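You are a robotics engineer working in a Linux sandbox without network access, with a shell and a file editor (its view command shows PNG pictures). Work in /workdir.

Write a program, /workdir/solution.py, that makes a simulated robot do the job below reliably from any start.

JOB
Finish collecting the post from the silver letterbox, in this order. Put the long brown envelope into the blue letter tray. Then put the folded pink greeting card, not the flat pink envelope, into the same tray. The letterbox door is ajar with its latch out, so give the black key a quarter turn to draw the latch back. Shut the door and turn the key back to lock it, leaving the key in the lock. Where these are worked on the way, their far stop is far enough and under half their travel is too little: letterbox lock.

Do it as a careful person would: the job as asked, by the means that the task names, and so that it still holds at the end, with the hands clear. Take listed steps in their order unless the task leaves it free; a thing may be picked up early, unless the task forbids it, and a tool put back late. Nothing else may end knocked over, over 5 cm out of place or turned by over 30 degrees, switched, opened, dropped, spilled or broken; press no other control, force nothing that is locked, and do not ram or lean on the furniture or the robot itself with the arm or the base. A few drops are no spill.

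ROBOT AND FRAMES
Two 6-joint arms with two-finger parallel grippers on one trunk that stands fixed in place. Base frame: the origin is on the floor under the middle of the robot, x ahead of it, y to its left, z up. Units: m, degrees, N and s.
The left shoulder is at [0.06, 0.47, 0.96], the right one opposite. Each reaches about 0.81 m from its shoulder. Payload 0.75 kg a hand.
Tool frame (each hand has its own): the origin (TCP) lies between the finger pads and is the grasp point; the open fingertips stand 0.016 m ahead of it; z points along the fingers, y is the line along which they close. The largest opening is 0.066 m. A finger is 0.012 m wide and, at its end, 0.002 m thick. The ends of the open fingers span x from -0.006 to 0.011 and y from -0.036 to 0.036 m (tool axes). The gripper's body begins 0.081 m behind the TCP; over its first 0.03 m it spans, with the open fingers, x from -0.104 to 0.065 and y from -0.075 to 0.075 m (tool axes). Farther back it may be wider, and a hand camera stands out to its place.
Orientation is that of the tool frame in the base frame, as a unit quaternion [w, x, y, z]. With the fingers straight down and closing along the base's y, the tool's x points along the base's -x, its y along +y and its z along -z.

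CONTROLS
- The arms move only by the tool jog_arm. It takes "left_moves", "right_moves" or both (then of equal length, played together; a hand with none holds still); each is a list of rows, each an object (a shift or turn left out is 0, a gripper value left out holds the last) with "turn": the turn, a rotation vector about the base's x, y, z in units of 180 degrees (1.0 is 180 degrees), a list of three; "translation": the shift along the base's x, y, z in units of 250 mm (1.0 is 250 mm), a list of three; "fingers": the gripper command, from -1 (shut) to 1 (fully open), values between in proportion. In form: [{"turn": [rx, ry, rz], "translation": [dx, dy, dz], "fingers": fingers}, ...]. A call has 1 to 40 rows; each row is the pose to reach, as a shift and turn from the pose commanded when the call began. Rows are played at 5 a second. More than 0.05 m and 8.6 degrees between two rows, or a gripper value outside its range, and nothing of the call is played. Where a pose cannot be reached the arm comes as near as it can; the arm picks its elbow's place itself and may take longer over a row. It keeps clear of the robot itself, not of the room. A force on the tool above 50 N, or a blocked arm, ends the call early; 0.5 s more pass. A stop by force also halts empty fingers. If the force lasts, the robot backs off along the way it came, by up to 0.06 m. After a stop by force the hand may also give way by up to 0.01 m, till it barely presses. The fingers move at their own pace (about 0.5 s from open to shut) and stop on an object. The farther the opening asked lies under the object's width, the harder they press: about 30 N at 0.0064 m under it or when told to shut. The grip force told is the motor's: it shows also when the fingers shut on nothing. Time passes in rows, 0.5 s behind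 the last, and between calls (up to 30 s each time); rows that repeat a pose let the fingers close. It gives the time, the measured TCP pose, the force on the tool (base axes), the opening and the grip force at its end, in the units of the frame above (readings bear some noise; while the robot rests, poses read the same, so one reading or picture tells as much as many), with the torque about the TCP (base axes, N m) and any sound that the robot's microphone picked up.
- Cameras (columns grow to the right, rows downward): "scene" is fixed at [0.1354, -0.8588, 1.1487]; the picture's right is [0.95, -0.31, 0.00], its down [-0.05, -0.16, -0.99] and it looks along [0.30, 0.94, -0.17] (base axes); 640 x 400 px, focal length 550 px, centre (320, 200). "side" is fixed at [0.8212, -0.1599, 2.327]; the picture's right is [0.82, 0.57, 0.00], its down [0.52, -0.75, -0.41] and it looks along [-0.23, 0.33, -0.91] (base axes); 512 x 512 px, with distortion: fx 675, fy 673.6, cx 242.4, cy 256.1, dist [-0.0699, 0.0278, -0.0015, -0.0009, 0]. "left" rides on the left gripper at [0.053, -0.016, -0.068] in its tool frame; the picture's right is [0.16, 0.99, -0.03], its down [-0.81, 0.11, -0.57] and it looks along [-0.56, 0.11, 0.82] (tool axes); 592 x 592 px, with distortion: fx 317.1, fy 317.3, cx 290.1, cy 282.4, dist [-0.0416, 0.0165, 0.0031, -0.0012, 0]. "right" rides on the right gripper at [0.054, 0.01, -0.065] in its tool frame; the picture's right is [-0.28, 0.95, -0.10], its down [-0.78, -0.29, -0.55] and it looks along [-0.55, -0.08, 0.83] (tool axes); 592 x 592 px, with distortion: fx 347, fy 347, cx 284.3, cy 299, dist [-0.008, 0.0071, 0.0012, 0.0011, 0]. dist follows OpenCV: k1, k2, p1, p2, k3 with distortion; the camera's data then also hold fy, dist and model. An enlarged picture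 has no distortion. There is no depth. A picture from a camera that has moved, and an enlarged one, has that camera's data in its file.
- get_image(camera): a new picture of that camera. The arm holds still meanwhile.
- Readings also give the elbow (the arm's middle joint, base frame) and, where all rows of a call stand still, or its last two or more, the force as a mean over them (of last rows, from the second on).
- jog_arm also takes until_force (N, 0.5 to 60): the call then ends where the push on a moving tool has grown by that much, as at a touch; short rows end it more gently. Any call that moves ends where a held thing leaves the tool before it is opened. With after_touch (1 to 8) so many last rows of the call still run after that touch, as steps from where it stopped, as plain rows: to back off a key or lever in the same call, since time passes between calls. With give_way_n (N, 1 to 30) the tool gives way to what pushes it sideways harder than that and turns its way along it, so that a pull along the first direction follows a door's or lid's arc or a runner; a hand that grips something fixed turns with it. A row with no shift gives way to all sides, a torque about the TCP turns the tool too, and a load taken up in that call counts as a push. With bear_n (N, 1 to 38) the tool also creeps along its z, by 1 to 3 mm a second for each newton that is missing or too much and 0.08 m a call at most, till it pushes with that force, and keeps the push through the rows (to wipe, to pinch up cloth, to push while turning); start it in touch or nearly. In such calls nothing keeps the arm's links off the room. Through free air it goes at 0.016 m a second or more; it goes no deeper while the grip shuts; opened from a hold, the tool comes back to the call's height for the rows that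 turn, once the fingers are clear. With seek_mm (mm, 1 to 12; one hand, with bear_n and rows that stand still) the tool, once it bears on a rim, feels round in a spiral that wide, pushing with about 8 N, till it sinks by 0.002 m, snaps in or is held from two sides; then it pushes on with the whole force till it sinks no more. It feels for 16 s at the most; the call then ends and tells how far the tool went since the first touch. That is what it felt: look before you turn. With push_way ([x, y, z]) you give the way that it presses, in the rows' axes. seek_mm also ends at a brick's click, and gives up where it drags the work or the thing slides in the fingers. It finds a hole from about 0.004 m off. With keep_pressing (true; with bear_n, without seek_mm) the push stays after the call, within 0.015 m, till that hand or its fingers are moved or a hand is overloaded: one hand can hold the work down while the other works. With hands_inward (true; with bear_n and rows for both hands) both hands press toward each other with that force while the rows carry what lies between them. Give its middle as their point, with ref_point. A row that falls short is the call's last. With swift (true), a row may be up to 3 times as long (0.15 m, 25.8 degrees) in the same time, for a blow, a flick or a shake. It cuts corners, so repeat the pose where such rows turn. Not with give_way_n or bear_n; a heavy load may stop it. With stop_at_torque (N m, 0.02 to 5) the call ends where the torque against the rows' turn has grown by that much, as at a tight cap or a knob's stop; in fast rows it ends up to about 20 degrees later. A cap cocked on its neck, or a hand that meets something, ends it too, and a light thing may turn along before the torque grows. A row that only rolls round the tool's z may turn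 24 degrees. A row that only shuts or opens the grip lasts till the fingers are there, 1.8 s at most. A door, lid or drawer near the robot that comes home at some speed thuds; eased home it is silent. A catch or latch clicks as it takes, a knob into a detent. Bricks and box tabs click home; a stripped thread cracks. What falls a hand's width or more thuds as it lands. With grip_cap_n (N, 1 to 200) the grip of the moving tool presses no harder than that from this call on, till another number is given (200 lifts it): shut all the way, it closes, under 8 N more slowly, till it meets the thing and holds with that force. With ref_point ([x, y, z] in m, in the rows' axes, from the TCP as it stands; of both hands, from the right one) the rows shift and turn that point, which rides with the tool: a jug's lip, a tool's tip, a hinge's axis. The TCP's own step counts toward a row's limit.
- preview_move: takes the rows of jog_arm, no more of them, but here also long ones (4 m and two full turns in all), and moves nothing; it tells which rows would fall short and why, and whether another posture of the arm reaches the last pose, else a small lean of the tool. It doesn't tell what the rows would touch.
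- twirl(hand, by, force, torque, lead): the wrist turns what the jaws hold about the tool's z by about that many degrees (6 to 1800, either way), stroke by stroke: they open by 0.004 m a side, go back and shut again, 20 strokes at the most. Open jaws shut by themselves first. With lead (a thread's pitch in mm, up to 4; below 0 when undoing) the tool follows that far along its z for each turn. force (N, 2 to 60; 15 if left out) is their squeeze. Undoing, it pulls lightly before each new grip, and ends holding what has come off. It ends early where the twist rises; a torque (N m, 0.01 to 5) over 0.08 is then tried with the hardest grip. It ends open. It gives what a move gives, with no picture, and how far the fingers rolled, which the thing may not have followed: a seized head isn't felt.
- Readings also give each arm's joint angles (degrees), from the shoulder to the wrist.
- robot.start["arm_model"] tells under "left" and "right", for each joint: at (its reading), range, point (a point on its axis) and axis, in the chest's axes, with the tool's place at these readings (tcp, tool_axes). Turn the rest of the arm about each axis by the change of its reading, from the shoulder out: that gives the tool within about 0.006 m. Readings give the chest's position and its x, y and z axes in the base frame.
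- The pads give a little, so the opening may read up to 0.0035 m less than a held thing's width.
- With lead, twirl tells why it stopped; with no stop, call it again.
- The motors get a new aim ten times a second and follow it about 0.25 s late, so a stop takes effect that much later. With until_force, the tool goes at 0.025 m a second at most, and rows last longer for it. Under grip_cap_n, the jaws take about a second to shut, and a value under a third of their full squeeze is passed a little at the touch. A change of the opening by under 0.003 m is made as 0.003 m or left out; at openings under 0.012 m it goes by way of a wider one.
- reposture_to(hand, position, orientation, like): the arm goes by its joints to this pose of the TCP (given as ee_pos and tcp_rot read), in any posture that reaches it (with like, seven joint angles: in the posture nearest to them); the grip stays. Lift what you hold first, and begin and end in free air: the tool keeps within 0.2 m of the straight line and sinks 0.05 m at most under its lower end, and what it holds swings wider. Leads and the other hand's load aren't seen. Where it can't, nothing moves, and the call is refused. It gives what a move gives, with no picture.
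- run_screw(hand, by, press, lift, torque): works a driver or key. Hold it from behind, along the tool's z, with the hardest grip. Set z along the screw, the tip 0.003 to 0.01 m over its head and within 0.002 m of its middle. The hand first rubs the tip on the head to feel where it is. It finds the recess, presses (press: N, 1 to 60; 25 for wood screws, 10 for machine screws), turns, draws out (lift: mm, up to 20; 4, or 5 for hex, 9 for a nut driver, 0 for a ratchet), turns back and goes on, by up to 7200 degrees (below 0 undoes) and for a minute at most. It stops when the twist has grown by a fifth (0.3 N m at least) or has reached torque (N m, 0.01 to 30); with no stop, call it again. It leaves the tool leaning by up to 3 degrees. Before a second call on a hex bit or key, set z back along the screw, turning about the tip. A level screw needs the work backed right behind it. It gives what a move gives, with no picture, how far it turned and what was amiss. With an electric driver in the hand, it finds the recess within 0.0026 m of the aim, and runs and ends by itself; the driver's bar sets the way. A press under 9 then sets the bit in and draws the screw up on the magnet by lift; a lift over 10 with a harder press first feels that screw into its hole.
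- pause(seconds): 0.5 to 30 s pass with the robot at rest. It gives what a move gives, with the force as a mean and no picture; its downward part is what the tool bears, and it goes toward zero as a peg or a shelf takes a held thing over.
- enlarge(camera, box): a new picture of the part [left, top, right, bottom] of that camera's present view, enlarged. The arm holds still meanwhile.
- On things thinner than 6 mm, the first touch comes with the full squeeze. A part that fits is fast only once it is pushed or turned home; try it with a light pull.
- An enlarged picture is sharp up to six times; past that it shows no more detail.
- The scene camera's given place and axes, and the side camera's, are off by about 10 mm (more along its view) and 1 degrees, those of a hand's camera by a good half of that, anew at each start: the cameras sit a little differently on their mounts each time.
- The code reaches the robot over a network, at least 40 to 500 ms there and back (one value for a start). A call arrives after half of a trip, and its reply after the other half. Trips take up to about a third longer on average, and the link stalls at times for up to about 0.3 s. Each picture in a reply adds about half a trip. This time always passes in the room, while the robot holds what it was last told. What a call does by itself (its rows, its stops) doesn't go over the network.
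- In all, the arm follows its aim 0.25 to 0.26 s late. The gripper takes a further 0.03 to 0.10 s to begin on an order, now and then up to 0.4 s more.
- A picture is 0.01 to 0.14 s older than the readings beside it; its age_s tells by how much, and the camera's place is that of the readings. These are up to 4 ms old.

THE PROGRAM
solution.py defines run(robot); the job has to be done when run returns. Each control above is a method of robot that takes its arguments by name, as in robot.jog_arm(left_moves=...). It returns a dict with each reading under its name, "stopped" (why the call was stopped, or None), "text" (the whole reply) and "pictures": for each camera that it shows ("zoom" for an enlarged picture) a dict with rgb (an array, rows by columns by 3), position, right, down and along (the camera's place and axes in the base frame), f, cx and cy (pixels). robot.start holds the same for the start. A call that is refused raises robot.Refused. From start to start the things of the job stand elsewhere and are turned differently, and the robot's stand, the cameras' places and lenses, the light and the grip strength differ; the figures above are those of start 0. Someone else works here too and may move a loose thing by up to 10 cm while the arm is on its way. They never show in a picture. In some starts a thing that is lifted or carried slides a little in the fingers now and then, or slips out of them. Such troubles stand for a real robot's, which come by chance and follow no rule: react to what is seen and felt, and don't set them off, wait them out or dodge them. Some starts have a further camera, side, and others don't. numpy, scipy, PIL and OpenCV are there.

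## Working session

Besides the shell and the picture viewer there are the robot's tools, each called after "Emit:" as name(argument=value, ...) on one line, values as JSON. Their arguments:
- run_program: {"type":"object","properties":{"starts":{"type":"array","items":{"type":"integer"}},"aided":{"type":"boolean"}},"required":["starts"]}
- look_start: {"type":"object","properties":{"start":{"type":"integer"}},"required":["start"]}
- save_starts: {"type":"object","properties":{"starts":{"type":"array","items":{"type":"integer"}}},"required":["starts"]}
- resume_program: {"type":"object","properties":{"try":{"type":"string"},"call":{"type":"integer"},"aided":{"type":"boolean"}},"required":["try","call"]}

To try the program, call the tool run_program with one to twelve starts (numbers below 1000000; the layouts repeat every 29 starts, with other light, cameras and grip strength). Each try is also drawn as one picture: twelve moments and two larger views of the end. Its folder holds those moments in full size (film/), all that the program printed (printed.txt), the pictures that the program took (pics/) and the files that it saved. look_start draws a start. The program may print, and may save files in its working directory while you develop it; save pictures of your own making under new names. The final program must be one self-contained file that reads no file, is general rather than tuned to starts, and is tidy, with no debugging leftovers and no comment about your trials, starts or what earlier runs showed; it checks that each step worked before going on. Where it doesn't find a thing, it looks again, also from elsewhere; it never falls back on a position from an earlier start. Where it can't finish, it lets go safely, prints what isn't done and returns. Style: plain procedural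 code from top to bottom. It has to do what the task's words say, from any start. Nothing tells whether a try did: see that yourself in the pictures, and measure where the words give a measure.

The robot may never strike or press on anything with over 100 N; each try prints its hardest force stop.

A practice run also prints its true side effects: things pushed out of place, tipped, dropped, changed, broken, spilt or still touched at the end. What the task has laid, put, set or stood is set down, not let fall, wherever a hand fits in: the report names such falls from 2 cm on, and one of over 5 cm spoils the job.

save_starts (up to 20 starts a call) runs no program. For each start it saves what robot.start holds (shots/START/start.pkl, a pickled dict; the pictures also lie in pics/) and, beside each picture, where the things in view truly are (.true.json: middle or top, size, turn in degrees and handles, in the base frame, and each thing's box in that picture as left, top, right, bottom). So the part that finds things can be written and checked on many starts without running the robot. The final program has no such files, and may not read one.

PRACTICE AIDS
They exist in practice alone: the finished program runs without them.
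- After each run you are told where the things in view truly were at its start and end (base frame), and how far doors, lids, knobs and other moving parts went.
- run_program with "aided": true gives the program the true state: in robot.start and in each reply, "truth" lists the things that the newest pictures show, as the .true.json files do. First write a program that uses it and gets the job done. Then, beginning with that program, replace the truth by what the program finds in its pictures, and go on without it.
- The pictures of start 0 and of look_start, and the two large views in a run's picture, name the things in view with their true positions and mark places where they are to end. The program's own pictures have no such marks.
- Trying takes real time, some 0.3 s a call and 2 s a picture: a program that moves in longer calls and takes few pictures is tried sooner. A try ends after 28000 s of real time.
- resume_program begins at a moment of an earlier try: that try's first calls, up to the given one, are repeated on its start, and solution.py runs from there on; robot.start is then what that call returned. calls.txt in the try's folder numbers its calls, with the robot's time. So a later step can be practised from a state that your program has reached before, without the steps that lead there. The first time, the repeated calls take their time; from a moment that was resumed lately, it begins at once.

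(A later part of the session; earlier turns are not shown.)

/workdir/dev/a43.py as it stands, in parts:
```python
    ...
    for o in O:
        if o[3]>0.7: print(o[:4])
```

```bash
cd /workdir && sed -i "s#'src/p#'p#" /tmp/e.py && python3 /tmp/e.py; grep -n KEY_DEPTH src/*.py; sed -i 's/if o\[3\]>0.7/if o[3]>1.3/' dev/a43.py; OMP_NUM_THREADS=1 python3 dev/a43.py | sed 's/np.float..//g' | cut -c1-200 | head -30; sh dev/b.sh; cat src/p1_arm.py
```

```text
138 t 0.9899072457050931 sd [3.5 3.4 6.9 0.3 0.3 0.4] max [ 9.6 10.3 20.   0.9  0.8  1. ]
5018r:0.96 1r:0.97 17r:0.97 1013r:0.97 127r:0.97 144l:0.97 291r:0.97 298l:0.97 313l:0.97 5013l:0.97 5013r:0.97 5016l:0.97
('2l', ((0.99),), array([-6.2,  4.1,  4.7, -0.1, -0.1, -0.1]), (1.3150092034882779))
('144r', ((0.98),), array([-2.5,  1.9, 15.6, -0.3, -0. , -0.5]), (9.307884034665431))
('5016r', ((0.98),), array([-5.3,  2.8, -0.6, -0.3, -0.1, -0.3]), (16.53275146385259))
"""Put the brown envelope and the pink card into the blue tray, then shut and lock the letterbox.

Poses are 4 x 4 matrices, lengths are metres and angles degrees.
"""
import itertools

import cv2
import numpy as np
from scipy.optimize import least_squares
from scipy.spatial.distance import cdist
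from scipy.spatial.transform import Rotation

# ---------------------------------------------------------------- frames

X, Y, Z = 0, 1, 2


def turn(axis, degrees):
    """Rotation about a coordinate axis; an array of angles gives an array of poses."""
    angle = np.radians(degrees)
    pose = np.tile(np.eye(4), np.shape(angle) + (1, 1))
    i, j = (axis + 1) % 3, (axis + 2) % 3
    pose[..., i, i] = pose[..., j, j] = np.cos(angle)
    pose[..., j, i] = np.sin(angle)
    pose[..., i, j] = -pose[..., j, i]
    return pose


def shift(x=0.0, y=0.0, z=0.0):
    offset = np.stack(np.broadcast_arrays(x, y, z), axis=-1)
    pose = np.tile(np.eye(4), offset.shape[:-1] + (1, 1))
    pose[..., :3, 3] = offset
    return pose


def nudge(six):
    """Pose from a shift and a rotation vector in radians."""
    pose = np.eye(4)
    pose[:3, :3] = cv2.Rodrigues(np.array(six[3:], float))[0]
    pose[:3, 3] = six[:3]
    return pose


def inverse(pose):
    return np.linalg.inv(pose)


def apply(pose, points):
    return np.asarray(points, float) @ pose[:3, :3].T + pose[:3, 3]


def heading(vector):
    return np.degrees(np.arctan2(vector[1], vector[0]))


def wrap(degrees, period=360):
    return (degrees + period / 2) % period - period / 2


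def difference(start, end):
    """Shift and rotation vector, in base axes, that lead from one pose to another."""
    rotation = Rotation.from_matrix(end[:3, :3] @ start[:3, :3].T)
    return end[:3, 3] - start[:3, 3], rotation.as_rotvec(degrees=True)


def between(start, end, step=0.015):
    """Poses along the straight way from start (left out) to end."""
    move, spin = difference(start, end)
    count = int(max(np.linalg.norm(move) / step, np.linalg.norm(spin) / 6)) + 1
    poses = np.tile(start, (count, 1, 1))
    part = np.arange(1, count + 1)[:, None] / count
    poses[:, :3, :3] = Rotation.from_rotvec(part * spin, degrees=True).as_matrix() @ start[:3, :3]
    poses[:, :3, 3] += part * move
    return poses


def pointing(yaw, pitch, roll):
    """Tool orientation: fingers heading yaw, dipped by pitch; at roll 0 the camera hangs below."""
    return turn(Z, yaw) @ turn(Y, 90 + np.asarray(pitch)) @ turn(Z, roll)


# ---------------------------------------------------------------- kinematics

HANDS = ("left", "right")
OTHER = {"left": "right", "right": "left"}
SHOULDER = {"left": np.array([0.06, 0.47, 0.96]), "right": np.array([0.06, -0.47, 0.96])}
JOINT_SIGN = {"left": np.array([-1, 1, 1, -1, 1, -1]), "right": np.ones(6)}
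UPPER_ARM, FOREARM, WRIST_TO_TCP, ELBOW_OFFSET = 0.3059, 0.3, 0.1997, 11.23
JOINT_LOW = np.array([-170, -75, 22, -171, -102, -171])
JOINT_HIGH = np.array([170, 69, 165, 171, 123, 171])
FULL_OPENING, FULL_SQUEEZE, GENTLE_SQUEEZE = 0.066, 200, 11
PADS = np.array([0.0025, 0, 0.013])  # where the fingers pinch, in the tool frame


def link_poses(hand, joints):
    """Frames of upper arm (at the shoulder), forearm (at the elbow) and tool; z runs along each."""
    q = np.moveaxis(np.asarray(joints, float), -1, 0)
    upper = shift(*SHOULDER[hand]) @ turn(Z, q[0]) @ turn(Y, q[1] + ELBOW_OFFSET)
    fore = upper @ shift(z=UPPER_ARM) @ turn(Y, q[2] - ELBOW_OFFSET)
    wrist = fore @ shift(z=FOREARM) @ turn(Z, q[3]) @ turn(Y, q[4]) @ turn(Z, q[5])
    return upper, fore, wrist @ shift(z=WRIST_TO_TCP)


def tool_pose(hand, joints):
    return link_poses(hand, joints)[2]


def joints_for(hand, poses, bend):
    """Joint angles for tool poses, with the wrist bent the way of bend (+1 or -1)."""
    wrist = poses[..., :3, 3] - WRIST_TO_TCP * poses[..., :3, 2] - SHOULDER[hand]
    x, y, z = np.moveaxis(wrist, -1, 0)
    cosine = (x * x + y * y + z * z - UPPER_ARM**2 - FOREARM**2) / (2 * UPPER_ARM * FOREARM)
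    elbow = np.arccos(np.clip(cosine, -1, 0.985))
    lean = np.arctan2(np.hypot(x, y), z)
    lean = lean - np.arctan2(FOREARM * np.sin(elbow), UPPER_ARM + FOREARM * np.cos(elbow))
    waist, lean, elbow = np.degrees([np.arctan2(y, x), lean, elbow])
    m = turn(Y, -lean - elbow) @ turn(Z, -waist) @ poses
    angles = np.degrees([np.arctan2(bend * m[..., 1, 2], bend * m[..., 0, 2]),
                         bend * np.arccos(np.clip(m[..., 2, 2], -1, 1)),
                         np.arctan2(bend * m[..., 2, 1], -bend * m[..., 2, 0])])
    return np.stack([waist, lean - ELBOW_OFFSET, elbow + ELBOW_OFFSET, *angles], axis=-1)


# ---------------------------------------------------------------- moving

# Each arm's true joint angles are those that it reads plus an offset, which the cameras measure.
arms = {hand: {"offset": np.zeros(6), "trim": np.zeros(6)} for hand in HANDS}


def set_offset(hand, offset):
    joints = arms[hand]["read"] + offset
    arms[hand].update(offset=offset, joints=joints, pose=tool_pose(hand, joints))


def take_readings(reply):
    for hand in HANDS:
        w, x, y, z = reply[hand + "_tcp_rot"]
        pose = shift(*reply[hand + "_ee_pos"])
        pose[:3, :3] = Rotation.from_quat([x, y, z, w]).as_matrix()
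        joints = np.delete(reply[hand + "_joint angles"], 2) * JOINT_SIGN[hand]
        finer = joints_for(hand, pose, 1 if joints[4] > 0 else -1)
        arms[hand].update(opening=reply[hand + "_grip_width"],
                          read=finer if np.abs(finer - joints).max() < 0.7 else joints)
        set_offset(hand, arms[hand]["offset"])


def command_for(hand, joints, way):
    """The command that brings the soft joints to these angles, moving each the given way."""
    load = 0.4 + 4.0 * np.sin(np.radians(joints[1] + joints[2]))
    load += 6.6 * np.sin(np.radians(joints[1] + ELBOW_OFFSET))
    sag = np.array([0, 0.17 + 0.159 * load, 0.3, 0, 0.17, 0])
    friction = np.array([0.14, 0.44 + 0.089 * abs(load), 0.42, 0.15, 0.27, 0.1])
    return joints - arms[hand]["offset"] - arms[hand]["trim"] - sag + way * friction


def reposture(robot, hand, command):
    """Go to a command by the joints. Returns whether the arm did."""
    pose = tool_pose(hand, command)
    x, y, z, w = Rotation.from_matrix(pose[:3, :3]).as_quat()
    try:
        reply = robot.reposture_to(hand=hand, position=pose[:3, 3].tolist(), orientation=[w, x, y, z],
                                   like=np.insert(command * JOINT_SIGN[hand], 2, 0).tolist())
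    except robot.Refused:
        return False
    take_readings(reply)
    arms[hand]["aim"] = arms[hand]["read"] if reply["stopped"] else command
    return not reply["stopped"]


def reset_aim(robot, hand):
    """Command the pose that the arm rests in, so that later rows count from a known pose."""
    arms[hand]["aim"] = arms[hand]["read"]
    reposture(robot, hand, command_for(hand, arms[hand]["joints"], 0))


def subdivide(hand, start, end, step, angle):
    """Joint angles from start (left out) to end, so close that the tool moves by step and angle."""
    probe = tool_pose(hand, np.linspace(start, end, 9))
    moves = np.linalg.norm(np.diff(probe[:, :3, 3], axis=0), axis=1)
    traces = np.einsum("nij,nij->n", probe[1:, :3, :3], probe[:-1, :3, :3])
    spins = np.degrees(np.arccos(np.clip((traces - 1) / 2, -1, 1)))
    count = max(8 * moves.max() / step, 8 * spins.max() / angle, np.abs(end - start).max() / angle)
    return list(np.linspace(start, end, int(count) + 2)[1:])


def play(robot, hand, commands, opening, **options):
    """Send joint commands as tool rows. Returns whether all of them were played."""
    arm = arms[hand]
    for first in range(0, len(commands), 40):
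        chunk, rows = commands[first:first + 40], []
        for pose in tool_pose(hand, chunk):
            move, spin = difference(tool_pose(hand, arm["aim"]), pose)
            rows.append({"translation": (move / 0.25).tolist(), "turn": (spin / 180).tolist()})
            if opening is not None:
                rows[-1]["fingers"] = float(2 * opening / FULL_OPENING - 1)
        reply = robot.jog_arm(**{hand + "_moves": rows}, **options)
        take_readings(reply)
        arm.update(aim=chunk[-1], slipped="left the tool" in str(reply["stopped"]))
        if reply["stopped"] or "out of reach" in reply["text"] or np.abs(arm["read"] - arm["aim"]).max() > 12:
            note("ASTRAY", arm["joints"], arm["aim"], [l[-75:] for l in reply["text"].split("\n") if "out of reach" in l])
            reset_aim(robot, hand)
            return False
    return True


def aimed_by_wrist(hand, joints, pose):
    """The joint angles with the wrist turned so that the pads come nearest to their place in a pose."""
    wrist = apply(tool_pose(hand, joints), [0, 0, -WRIST_TO_TCP])
    arm = pose[:3, :3] @ (PADS + [0, 0, WRIST_TO_TCP])
    wanted = apply(pose, PADS) - wrist
    aimed = nudge([*wrist, *np.cross(arm, wanted) / (arm @ wanted)])
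    aimed[:3, :3] = aimed[:3, :3] @ pose[:3, :3]
    return joints + wrap(joints_for(hand, aimed @ shift(z=WRIST_TO_TCP), np.sign(joints[4])) - joints)


def within_range(hand, joints):
    """The nearest joint angles that the arm has; the wrist makes up for shoulder and elbow."""
    offset = arms[hand]["offset"]
    nearest = np.clip(joints, JOINT_LOW - 2 + offset, JOINT_HIGH + 0.3 + offset)
    return nearest if np.allclose(nearest[:3], joints[:3]) else aimed_by_wrist(hand, nearest, tool_pose(hand, joints))


def with_wrist_flips(start, path):
    """Add corners so that the other joints rest while the wrist bends through straight."""
    corners = [start]
    for corner in path:
        last = corners[-1]
        if last[4] * corner[4] < 0:
            straight = last + (corner - last) * last[4] / (last[4] - corner[4])
            corners += [straight + [0, 0, 0, 0, np.clip(end[4], -18, 18), 0] for end in (last, corner)]
        corners.append(corner)
    return corners[1:]


def follow(robot, hand, path, step=0.035, opening=None, swift=False):
    """Move through joint angles. Returns whether the move ran to its end."""
    arm = arms[hand]
    previous = resting = arm["joints"]
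    commands, way = [arm["aim"]], np.zeros(6)
    for corner in with_wrist_flips(previous, [within_range(hand, joints) for joints in path]):
        for previous in subdivide(hand, previous, corner, step, min(7.5, 3 + 200 * step)):
            moving = np.abs(previous - resting) > 0.1
            way = np.where(moving, np.sign(previous - resting), way)
            resting = np.where(moving, previous, resting)
            commands += subdivide(hand, commands[-1], command_for(hand, previous, way), 0.048, 8.3)
    return play(robot, hand, commands[:0:-3 if swift else -1][::-1], opening, swift=swift)


def straight_path(hand, joints, poses, step=0.015):
    """Joint angles that lead the tool from a posture straight through the poses."""
    way = [tool_pose(hand, joints)]
    for pose in np.reshape(poses, (-1, 4, 4)):
        way.extend(between(way[-1], pose, step))
    path = joints_for(hand, np.array(way[1:]), np.sign(joints[4]))
    return np.unwrap(np.vstack([joints, path]), period=360, axis=0)[1:]


def glide(robot, hand, poses, step=0.015, opening=None):
    return follow(robot, hand, straight_path(hand, arms[hand]["joints"], poses, step), 1.2 * step, opening)


def pads_miss(hand, pose):
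    """How far the pads lie beside and short of their place in the given pose."""
    miss = apply(inverse(arms[hand]["pose"]) @ pose, PADS) - PADS
    return np.hypot(*miss[:2]), miss[2]


def settle(robot, hand, pose, tolerance=0.002):
    """Go to a pose in free air and correct until the readings agree with it."""
    arm = arms[hand]
    for _ in range(8):
        beside, short = pads_miss(hand, pose)
        turned = np.linalg.norm(difference(arm["pose"], pose)[1])
        note("~%.0f/%.0f" % (beside * 1000, short * 1000))
        if beside > 0.008 or abs(short) > 1.5 * tolerance or turned > 5:
            goal = within_range(hand, straight_path(hand, arm["joints"], pose)[-1])
            if not glide(robot, hand, pose):
                return False
            arm["trim"] = np.clip(arm["trim"] + 0.3 * np.clip(arm["joints"] - goal, -1, 1), -1.5, 1.5)
        elif beside > tolerance:
            follow(robot, hand, [aimed_by_wrist(hand, arm["joints"], pose)])
        else:
            break
    return np.hypot(*pads_miss(hand, pose)) < 0.005


def set_opening(robot, hand, opening, squeeze=FULL_SQUEEZE):
    play(robot, hand, [command_for(hand, arms[hand]["joints"], 0)] * 3, opening, grip_cap_n=squeeze)
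```

Emit:
run_program(starts=[5016,5019,5020,5021,5022,5023,5024,5025,5026,5027,5028,5029], aided=true)

```text
start 5016: the program ran to its end; ended at 277 s after 116 calls; force stops 0; side effects: none; picture: runs/057_start5016/film.png
truly, at the start (base frame, m): brown envelope middle [0.621, -0.248, 1.051], turned -135.0 degrees; in tray middle [0.657, 0.212, 0.779], turned -4.0 degrees; greeting card middle [0.336, -0.13, 0.823], turned -110.0 degrees; letterbox lock middle [0.474, -0.228, 0.894], turned to 0.0 degrees (shut 0.0, open 90.0); letterbox door middle [0.537, -0.197, 0.889], turned to 25.0 degrees (shut 0.0, open 112.0); black key middle [0.476, -0.209, 0.894], turned -70.0 degrees; letterbox middle [0.59, -0.263, 0.898], turned -135.0 degrees
truly, at the end (base frame, m): brown envelope middle [0.67, 0.251, 0.749], turned 67.0 degrees; in tray middle [0.657, 0.212, 0.779], turned -4.0 degrees; greeting card middle [0.638, 0.173, 0.779], turned -12.0 degrees; letterbox lock middle [0.52, -0.287, 0.894], turned to 0.1 degrees (shut 0.0, open 90.0); letterbox door middle [0.563, -0.231, 0.889], turned to 0.0 degrees (shut 0.0, open 112.0); black key middle [0.513, -0.269, 0.894], turned -42.0 degrees
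truly, parts that move: letterbox lock turns from 0 (shut) to 90 (open) degrees: 0 at the start, 0 to 90 on the way, 0.1 at the end; letterbox door turns from 0 (shut) to 112 (open) degrees: 25 at the start, -0 to 25 on the way, 0 at the end

start 5019: the program ran to its end; ended at 239 s after 106 calls; force stops 0; side effects: none; picture: runs/057_start5019/film.png
truly, at the start (base frame, m): brown envelope middle [0.435, 0.487, 0.975], turned -48.0 degrees; in tray middle [0.148, 0.662, 0.725], turned 143.0 degrees; greeting card middle [0.309, 0.054, 0.765], turned -90.0 degrees; letterbox lock middle [0.408, 0.354, 0.831], turned to 0.0 degrees (shut 0.0, open 90.0); letterbox door middle [0.383, 0.413, 0.826], turned to 25.0 degrees (shut 0.0, open 112.0); black key middle [0.391, 0.357, 0.831], turned 17.0 degrees; letterbox middle [0.446, 0.459, 0.834], turned -48.0 degrees
truly, at the end (base frame, m): brown envelope middle [0.16, 0.623, 0.698], turned -127.0 degrees; in tray middle [0.148, 0.662, 0.725], turned 143.0 degrees; greeting card middle [0.153, 0.64, 0.725], turned 165.0 degrees; letterbox lock middle [0.466, 0.388, 0.831], turned to 0.1 degrees (shut 0.0, open 90.0); letterbox door middle [0.417, 0.431, 0.826], turned to 0.0 degrees (shut 0.0, open 112.0); letterbox middle [0.449, 0.46, 0.834], turned -47.0 degrees; black key middle [0.45, 0.383, 0.831], turned 46.0 degrees
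truly, parts that move: letterbox lock turns from 0 (shut) to 90 (open) degrees: 0 at the start, 0 to 90 on the way, 0.1 at the end; letterbox door turns from 0 (shut) to 112 (open) degrees: 25 at the start, -0 to 25 on the way, 0 at the end

start 5020: the program ran to its end; ended at 246 s after 105 calls; force stops 0; side effects: none; picture: runs/057_start5020/film.png
truly, at the start (base frame, m): brown envelope middle [0.361, 0.642, 1.054], turned -41.0 degrees; in tray middle [0.08, 0.86, 0.785], turned 129.0 degrees; greeting card middle [0.458, 0.184, 0.828], turned -38.0 degrees; letterbox lock middle [0.353, 0.496, 0.899], turned to 0.0 degrees (shut 0.0, open 90.0); letterbox door middle [0.318, 0.556, 0.894], turned to 25.0 degrees (shut 0.0, open 112.0); black key middle [0.335, 0.496, 0.899], turned 24.0 degrees; letterbox middle [0.378, 0.614, 0.902], turned -41.0 degrees
truly, at the end (base frame, m): brown envelope middle [0.099, 0.863, 0.756], turned 26.0 degrees; in tray middle [0.067, 0.85, 0.785], turned 129.0 degrees; greeting card middle [0.119, 0.883, 0.785], turned -57.0 degrees; letterbox lock middle [0.411, 0.542, 0.899], turned to 0.0 degrees (shut 0.0, open 90.0); letterbox door middle [0.352, 0.578, 0.894], turned to 0.0 degrees (shut 0.0, open 112.0); black key middle [0.395, 0.533, 0.899], turned 53.0 degrees; letterbox middle [0.38, 0.615, 0.902], turned -38.0 degrees
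truly, parts that move: letterbox lock turns from 0 (shut) to 90 (open) degrees: 0 at the start, 0 to 90 on the way, 0 at the end; letterbox door turns from 0 (shut) to 112 (open) degrees: 25 at the start, -0 to 25 on the way, 0 at the end; top drawer slides from 0 (shut) to 393 (open) mm: 0 at the start, 0 to 0 on the way, 0 at the end; letter scale tare button slides from 0 (shut) to 2 (open) mm: -0 at the start, -0 to -0 on the way, -0 at the end

start 5021: the program ran to its end; ended at 307 s after 144 calls; force stops 0; side effects: none; picture: runs/057_start5021/film.png
truly, at the start (base frame, m): brown envelope middle [0.651, 0.073, 0.984], turned -88.0 degrees; in tray middle [0.555, 0.415, 0.731], turned 137.0 degrees; greeting card middle [0.47, -0.213, 0.772], turned 74.0 degrees; letterbox lock middle [0.544, -0.012, 0.838], turned to 0.0 degrees (shut 0.0, open 90.0); letterbox door middle [0.563, 0.05, 0.833], turned to 25.0 degrees (shut 0.0, open 112.0); black key middle [0.533, 0.001, 0.838], turned -23.0 degrees
truly, at the end (base frame, m): brown envelope middle [0.566, 0.429, 0.704], turned 47.0 degrees; in tray middle [0.555, 0.415, 0.731], turned 137.0 degrees; greeting card middle [0.593, 0.408, 0.732], turned 94.0 degrees; letterbox lock middle [0.613, -0.021, 0.838], turned to 0.0 degrees (shut 0.0, open 90.0); letterbox door middle [0.602, 0.043, 0.833], turned to 0.0 degrees (shut 0.0, open 112.0)
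truly, parts that move: letterbox lock turns from 0 (shut) to 90 (open) degrees: 0 at the start, 0 to 90 on the way, 0 at the end; letterbox door turns from 0 (shut) to 112 (open) degrees: 25 at the start, -0 to 25 on the way, 0 at the end; letter scale tare button slides from 0 (shut) to 2 (open) mm: -0 at the start, -0 to -0 on the way, -0 at the end

start 5022: the program ran to its end; ended at 277 s after 123 calls; force stops 0; side effects: none; picture: runs/057_start5022/film.png
truly, at the start (base frame, m): brown envelope middle [0.66, 0.051, 0.965], turned -87.0 degrees; in tray middle [0.394, 0.347, 0.715], turned -154.0 degrees; greeting card middle [0.489, -0.204, 0.755], turned 130.0 degrees; letterbox lock middle [0.556, -0.035, 0.821], turned to 0.0 degrees (shut 0.0, open 90.0); letterbox door middle [0.574, 0.027, 0.816], turned to 25.0 degrees (shut 0.0, open 112.0); black key middle [0.545, -0.023, 0.821], turned -22.0 degrees
truly, at the end (base frame, m): brown envelope middle [0.401, 0.309, 0.688], turned -79.0 degrees; in tray middle [0.394, 0.347, 0.715], turned -154.0 degrees; greeting card middle [0.376, 0.334, 0.716], turned -3.0 degrees; letterbox lock middle [0.625, -0.042, 0.821], turned to 0.0 degrees (shut 0.0, open 90.0); letterbox door middle [0.613, 0.021, 0.816], turned to 0.2 degrees (shut 0.0, open 112.0)
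truly, parts that move: letterbox lock turns from 0 (shut) to 90 (open) degrees: 0 at the start, 0 to 90 on the way, 0 at the end; letterbox door turns from 0 (shut) to 112 (open) degrees: 25 at the start, -0 to 25 on the way, 0.2 at the end; cabinet door turns from 0 (shut) to 115 (open) degrees: 0 at the start, 0 to 0 on the way, 0 at the end

start 5023: the program ran to its end; ended at 251 s after 103 calls; force stops 0; side effects: none; picture: runs/057_start5023/film.png
truly, at the start (base frame, m): brown envelope middle [0.506, -0.494, 0.988], turned -141.0 degrees; in tray middle [0.652, -0.117, 0.734], turned 48.0 degrees; greeting card middle [0.263, -0.233, 0.775], turned -168.0 degrees; letterbox lock middle [0.372, -0.462, 0.842], turned to 0.0 degrees (shut 0.0, open 90.0); letterbox door middle [0.433, -0.439, 0.837], turned to 25.0 degrees (shut 0.0, open 112.0); black key middle [0.376, -0.445, 0.842], turned -76.0 degrees; letterbox middle [0.477, -0.505, 0.845], turned -141.0 degrees
truly, at the end (base frame, m): brown envelope middle [0.669, -0.153, 0.707], turned -60.0 degrees; in tray middle [0.652, -0.117, 0.734], turned 48.0 degrees; greeting card middle [0.661, -0.108, 0.734], turned -97.0 degrees; letterbox door middle [0.459, -0.471, 0.837], turned to 0.2 degrees (shut 0.0, open 112.0); black key middle [0.412, -0.503, 0.842], turned -48.0 degrees; letterbox middle [0.489, -0.502, 0.845], turned -137.0 degrees
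truly, parts that move: letterbox lock turns from 0 (shut) to 90 (open) degrees: 0 at the start, 0 to 90 on the way, 0.1 at the end; letterbox door turns from 0 (shut) to 112 (open) degrees: 25 at the start, -0 to 25 on the way, 0.2 at the end; cabinet door turns from 0 (shut) to 115 (open) degrees: 0 at the start, 0 to 0 on the way, 0 at the end

start 5024: the program ran to its end; ended at 270 s after 120 calls; force stops 0; side effects: none; picture: runs/057_start5024/film.png
truly, at the start (base frame, m): brown envelope middle [0.617, 0.095, 0.929], turned -85.0 degrees; in tray middle [0.424, 0.383, 0.69], turned -68.0 degrees; greeting card middle [0.399, -0.038, 0.728], turned -110.0 degrees; letterbox lock middle [0.521, 0.008, 0.792], turned to 0.0 degrees (shut 0.0, open 90.0); letterbox door middle [0.536, 0.068, 0.787], turned to 25.0 degrees (shut 0.0, open 112.0); black key middle [0.51, 0.019, 0.791], turned -20.0 degrees
truly, at the end (base frame, m): brown envelope middle [0.472, 0.392, 0.664], turned 22.0 degrees; in tray middle [0.424, 0.383, 0.69], turned -68.0 degrees; greeting card middle [0.437, 0.367, 0.691], turned 103.0 degrees; letterbox lock middle [0.599, 0.004, 0.792], turned to 0.2 degrees (shut 0.0, open 90.0); letterbox door middle [0.582, 0.064, 0.787], turned to 0.2 degrees (shut 0.0, open 112.0)
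truly, parts that move: letterbox lock turns from 0 (shut) to 90 (open) degrees: 0 at the start, 0 to 90 on the way, 0.2 at the end; letterbox door turns from 0 (shut) to 112 (open) degrees: 25 at the start, -0 to 25 on the way, 0.2 at the end

start 5025: the program ran to its end; ended at 338 s after 132 calls; force stops 0; side effects: none; picture: runs/057_start5025/film.png
truly, at the start (base frame, m): brown envelope middle [0.627, 0.026, 0.953], turned -89.0 degrees; in tray middle [0.432, 0.325, 0.71], turned 92.0 degrees; greeting card middle [0.384, -0.348, 0.749], turned -126.0 degrees; letterbox lock middle [0.523, -0.055, 0.813], turned to 0.0 degrees (shut 0.0, open 90.0); letterbox door middle [0.542, 0.005, 0.808], turned to 25.0 degrees (shut 0.0, open 112.0); black key middle [0.512, -0.042, 0.813], turned -24.0 degrees; letterbox middle [0.618, -0.001, 0.816], turned -89.0 degrees
truly, at the end (base frame, m): brown envelope middle [0.458, 0.317, 0.684], turned 1.0 degrees; in tray middle [0.432, 0.325, 0.71], turned 92.0 degrees; greeting card middle [0.476, 0.309, 0.711], turned 86.0 degrees; letterbox lock middle [0.594, -0.064, 0.813], turned to 0.1 degrees (shut 0.0, open 90.0); letterbox door middle [0.583, -0.002, 0.808], turned to 0.2 degrees (shut 0.0, open 112.0)
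truly, parts that move: letterbox lock turns from 0 (shut) to 90 (open) degrees: 0 at the start, 0 to 90 on the way, 0.1 at the end; letterbox door turns from 0 (shut) to 112 (open) degrees: 25 at the start, -0 to 25 on the way, 0.2 at the end; cabinet door turns from 0 (shut) to 115 (open) degrees: 0 at the start, 0 to 0 on the way, 0 at the end

start 5026: the program ran to its end; ended at 284 s after 130 calls; force stops 0; side effects: none; picture: runs/057_start5026/film.png
truly, at the start (base frame, m): brown envelope middle [0.626, 0.03, 0.943], turned -90.0 degrees; in tray middle [0.419, 0.305, 0.701], turned -82.0 degrees; greeting card middle [0.412, -0.146, 0.74], turned -32.0 degrees; letterbox lock middle [0.521, -0.048, 0.804], turned to 0.0 degrees (shut 0.0, open 90.0); letterbox door middle [0.542, 0.011, 0.799], turned to 25.0 degrees (shut 0.0, open 112.0); black key middle [0.511, -0.035, 0.803], turned -25.0 degrees; letterbox middle [0.617, 0.004, 0.806], turned -90.0 degrees
truly, at the end (base frame, m): brown envelope middle [0.464, 0.312, 0.675], turned 7.0 degrees; in tray middle [0.419, 0.305, 0.701], turned -82.0 degrees; greeting card middle [0.425, 0.286, 0.701], turned 89.0 degrees; letterbox lock middle [0.59, -0.057, 0.804], turned to 0.1 degrees (shut 0.0, open 90.0); letterbox door middle [0.579, 0.005, 0.799], turned to 0.2 degrees (shut 0.0, open 112.0)
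truly, parts that move: letterbox lock turns from 0 (shut) to 90 (open) degrees: 0 at the start, 0 to 90 on the way, 0.1 at the end; letterbox door turns from 0 (shut) to 112 (open) degrees: 25 at the start, -0 to 25 on the way, 0.2 at the end

start 5027: the program ran to its end; ended at 243 s after 115 calls; force stops 0; side effects: none; picture: runs/057_start5027/film.png
truly, at the start (base frame, m): brown envelope middle [0.483, 0.452, 0.94], turned -50.0 degrees; in tray middle [0.161, 0.649, 0.7], turned 159.0 degrees; greeting card middle [0.267, 0.201, 0.738], turned -93.0 degrees; letterbox lock middle [0.454, 0.326, 0.802], turned to 0.0 degrees (shut 0.0, open 90.0); letterbox door middle [0.431, 0.384, 0.797], turned to 25.0 degrees (shut 0.0, open 112.0); black key middle [0.438, 0.329, 0.801], turned 15.0 degrees; letterbox middle [0.493, 0.426, 0.805], turned -50.0 degrees
truly, at the end (base frame, m): brown envelope middle [0.144, 0.605, 0.674], turned -111.0 degrees; in tray middle [0.161, 0.649, 0.7], turned 159.0 degrees; greeting card middle [0.153, 0.61, 0.7], turned 166.0 degrees; letterbox lock middle [0.512, 0.36, 0.802], turned to 0.0 degrees (shut 0.0, open 90.0); letterbox door middle [0.466, 0.401, 0.797], turned to 0.0 degrees (shut 0.0, open 112.0)
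truly, parts that move: letterbox lock turns from 0 (shut) to 90 (open) degrees: 0 at the start, 0 to 90 on the way, 0 at the end; letterbox door turns from 0 (shut) to 112 (open) degrees: 25 at the start, -0 to 25 on the way, 0 at the end

start 5028: the program ran to its end; ended at 292 s after 110 calls; force stops 0; side effects: none; picture: runs/057_start5028/film.png
truly, at the start (base frame, m): brown envelope middle [0.451, 0.504, 0.971], turned -46.0 degrees; in tray middle [0.126, 0.671, 0.722], turned 59.0 degrees; greeting card middle [0.302, 0.224, 0.762], turned -99.0 degrees; letterbox lock middle [0.429, 0.371, 0.828], turned to 0.0 degrees (shut 0.0, open 90.0); letterbox door middle [0.402, 0.429, 0.823], turned to 25.0 degrees (shut 0.0, open 112.0); black key middle [0.413, 0.373, 0.828], turned 19.0 degrees; letterbox middle [0.463, 0.478, 0.831], turned -46.0 degrees
truly, at the end (base frame, m): brown envelope middle [0.165, 0.685, 0.695], turned -32.0 degrees; in tray middle [0.126, 0.67, 0.722], turned 59.0 degrees; greeting card middle [0.134, 0.66, 0.723], turned 60.0 degrees; letterbox lock middle [0.491, 0.411, 0.828], turned to 0.0 degrees (shut 0.0, open 90.0); letterbox door middle [0.438, 0.448, 0.823], turned to -0.0 degrees (shut 0.0, open 112.0); letterbox middle [0.466, 0.48, 0.831], turned -41.0 degrees; black key middle [0.475, 0.404, 0.828], turned 51.0 degrees
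truly, parts that move: letterbox lock turns from 0 (shut) to 90 (open) degrees: 0 at the start, 0 to 90 on the way, 0 at the end; letterbox door turns from 0 (shut) to 112 (open) degrees: 25 at the start, -0 to 25 on the way, -0 at the end

start 5029: the program ran to its end; ended at 265 s after 125 calls; force stops 0; side effects: none; picture: runs/057_start5029/film.png
truly, at the start (base frame, m): brown envelope middle [0.62, 0.007, 0.933], turned -96.0 degrees; in tray middle [0.55, 0.315, 0.693], turned -94.0 degrees; greeting card middle [0.499, -0.248, 0.732], turned 95.0 degrees; letterbox lock middle [0.509, -0.059, 0.795], turned to 0.0 degrees (shut 0.0, open 90.0); letterbox door middle [0.535, -0.003, 0.79], turned to 25.0 degrees (shut 0.0, open 112.0); black key middle [0.5, -0.045, 0.795], turned -31.0 degrees
truly, at the end (base frame, m): brown envelope middle [0.589, 0.313, 0.667], turned -4.0 degrees; in tray middle [0.55, 0.315, 0.693], turned -94.0 degrees; greeting card middle [0.557, 0.303, 0.694], turned 75.0 degrees; letterbox lock middle [0.574, -0.074, 0.795], turned to 0.0 degrees (shut 0.0, open 90.0); letterbox door middle [0.572, -0.012, 0.79], turned to 0.0 degrees (shut 0.0, open 112.0)
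truly, parts that move: letterbox lock turns from 0 (shut) to 90 (open) degrees: 0 at the start, 0 to 90 on the way, 0 at the end; letterbox door turns from 0 (shut) to 112 (open) degrees: 25 at the start, -0 to 25 on the way, 0 at the end; letter scale tare button slides from 0 (shut) to 2 (open) mm: -0 at the start, -0 to -0 on the way, -0 at the end
```

```bash
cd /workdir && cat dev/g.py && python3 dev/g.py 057
```

```text
# anomaly digest: python3 dev/g.py RUN [starts]
from lib import *
import re
for d in sorted(glob.glob(f'/workdir/runs/{sys.argv[1]}_start*'),key=lambda d:int(d.split('start')[-1])):
    i=int(d.split('start')[-1])
    if sys.argv[2:] and str(i) not in sys.argv[2:]: continue
    L=load(sys.argv[1],i); o=''; last={}; p=p0=None; st=0
    for e in L:
        c=e['call']
        if e['kind']=='note':
            t=e['text']
            if t.startswith('pick'): o+=' %d%s%s'%(c,t[5].upper(),t.split()[-3][0])
            elif t.startswith('held'): o+=' %dK'%c
            elif t.startswith('push'): o+=' %dP'%c
            elif t.startswith('STOP'): o+=' %dSTOP(%s)'%(c,'slip' if 'left the tool' in t else t[20:70])
            elif t.startswith('ASTRAY'): o+=' %dA'%c
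            elif t.startswith('REFUSED'): o+=' %dREF'%c
            elif t.startswith('look '): o+=' %d?%s'%(c,t[5]) if not t.startswith('look tray') else ''
            elif t.startswith('chi') and int(t[3:])>25: o+=' %d%s'%(c,t)
            elif t.startswith('mount') and float(t.split()[1])<.85: o+=' '+t
            elif t.startswith('door') and float(t.split()[1])<.63: o+='d'
            elif t.startswith('BOX') and abs(float(t.split()[1])-float(re.search(r'D([-\d.]+)',t)[1]))>2.5: o+=' %d%s'%(c,t)
            elif t.startswith('KEY') and abs(float(t.split()[1])-float(re.search(r'L([-\d.]+)',t)[1]))>11: o+=' %d%s'%(c,t)
            elif t.startswith('END') and 'None' not in t[:9] or t.startswith('Trace'): o+=' '+t[-200:]
            continue
        for n,T in e['truth'].items():
            if n in('brown envelope','greeting card','black key') or 'letterbox' in n: continue
            if n in last and np.linalg.norm(np.subtract(T['centre'],last[n]))>0.006: o+=' %d<%s %.0f>'%(c,n,1000*np.linalg.norm(np.subtract(T['centre'],last[n])))
            last[n]=T['centre']
        if 'letterbox lock' in e['truth'] and 'letterbox door' in e['truth']:
            K=e['all']['letterbox lock']; D=e['all']['letterbox door']; y=heading(K['axis'])+D['now']
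            p=np.array(D['pivot'])-turn(Z,y)[:3,:3]@BOX_HINGE,y; p0=p0 or p
    print('%d/%d'%(i,i%29),o,'| box %.0fmm %+.0f'%(1000*np.linalg.norm(p[0]-p0[0]),p[1]-p0[1]),' '.join(L[-1]['text'].split()[-2:]) if L[-1]['kind']=='note' else '')
5016/28  12Er 31El 51Cl 78K 97K | box 6mm +1 -4,0 t2
5019/2  14El 32Cl 56P 68K 88K | box 3mm +2 -2,0 t2
5020/3  12El 31<in tray 12> 34chi40 34Cl 54P 63A 69K 87K | box 2mm +3 -3,0 t2
5021/4  12El 30Cr 51Cl 78K 94A 103K 118A 129K | box 3mm +3 -3,0 t2
5022/5  12El 29Cr 50Cl 78K 92P 105K | box 5mm +2 -3,0 t2
5023/6  12Er 33Cr 46chi54 67K 85K | box 11mm +4 -2,0 t2
5024/7  12El 30Cl 58K 77K 92A 105K | box 12mm +4 -3,-1 t2
5025/8  12El 30Cr 51Cl 85K 100P 114K | box 8mm +3 -5,0 t2
5026/9  12El 34Cr 54Cl 83K 94A 98P 112K | box 5mm +3 -3,-1 t2
5027/10  14El 32Cl 52P 71K 96K | box 4mm +2 -2,-1 t2
5028/11  14El 32Cl 59P 72K 91K | box 5mm +5 -3,0 t2
5029/12  12El 30Cr 50Cl 79K 90A 94P 107K | box 5mm +1 -2,0 t2
```

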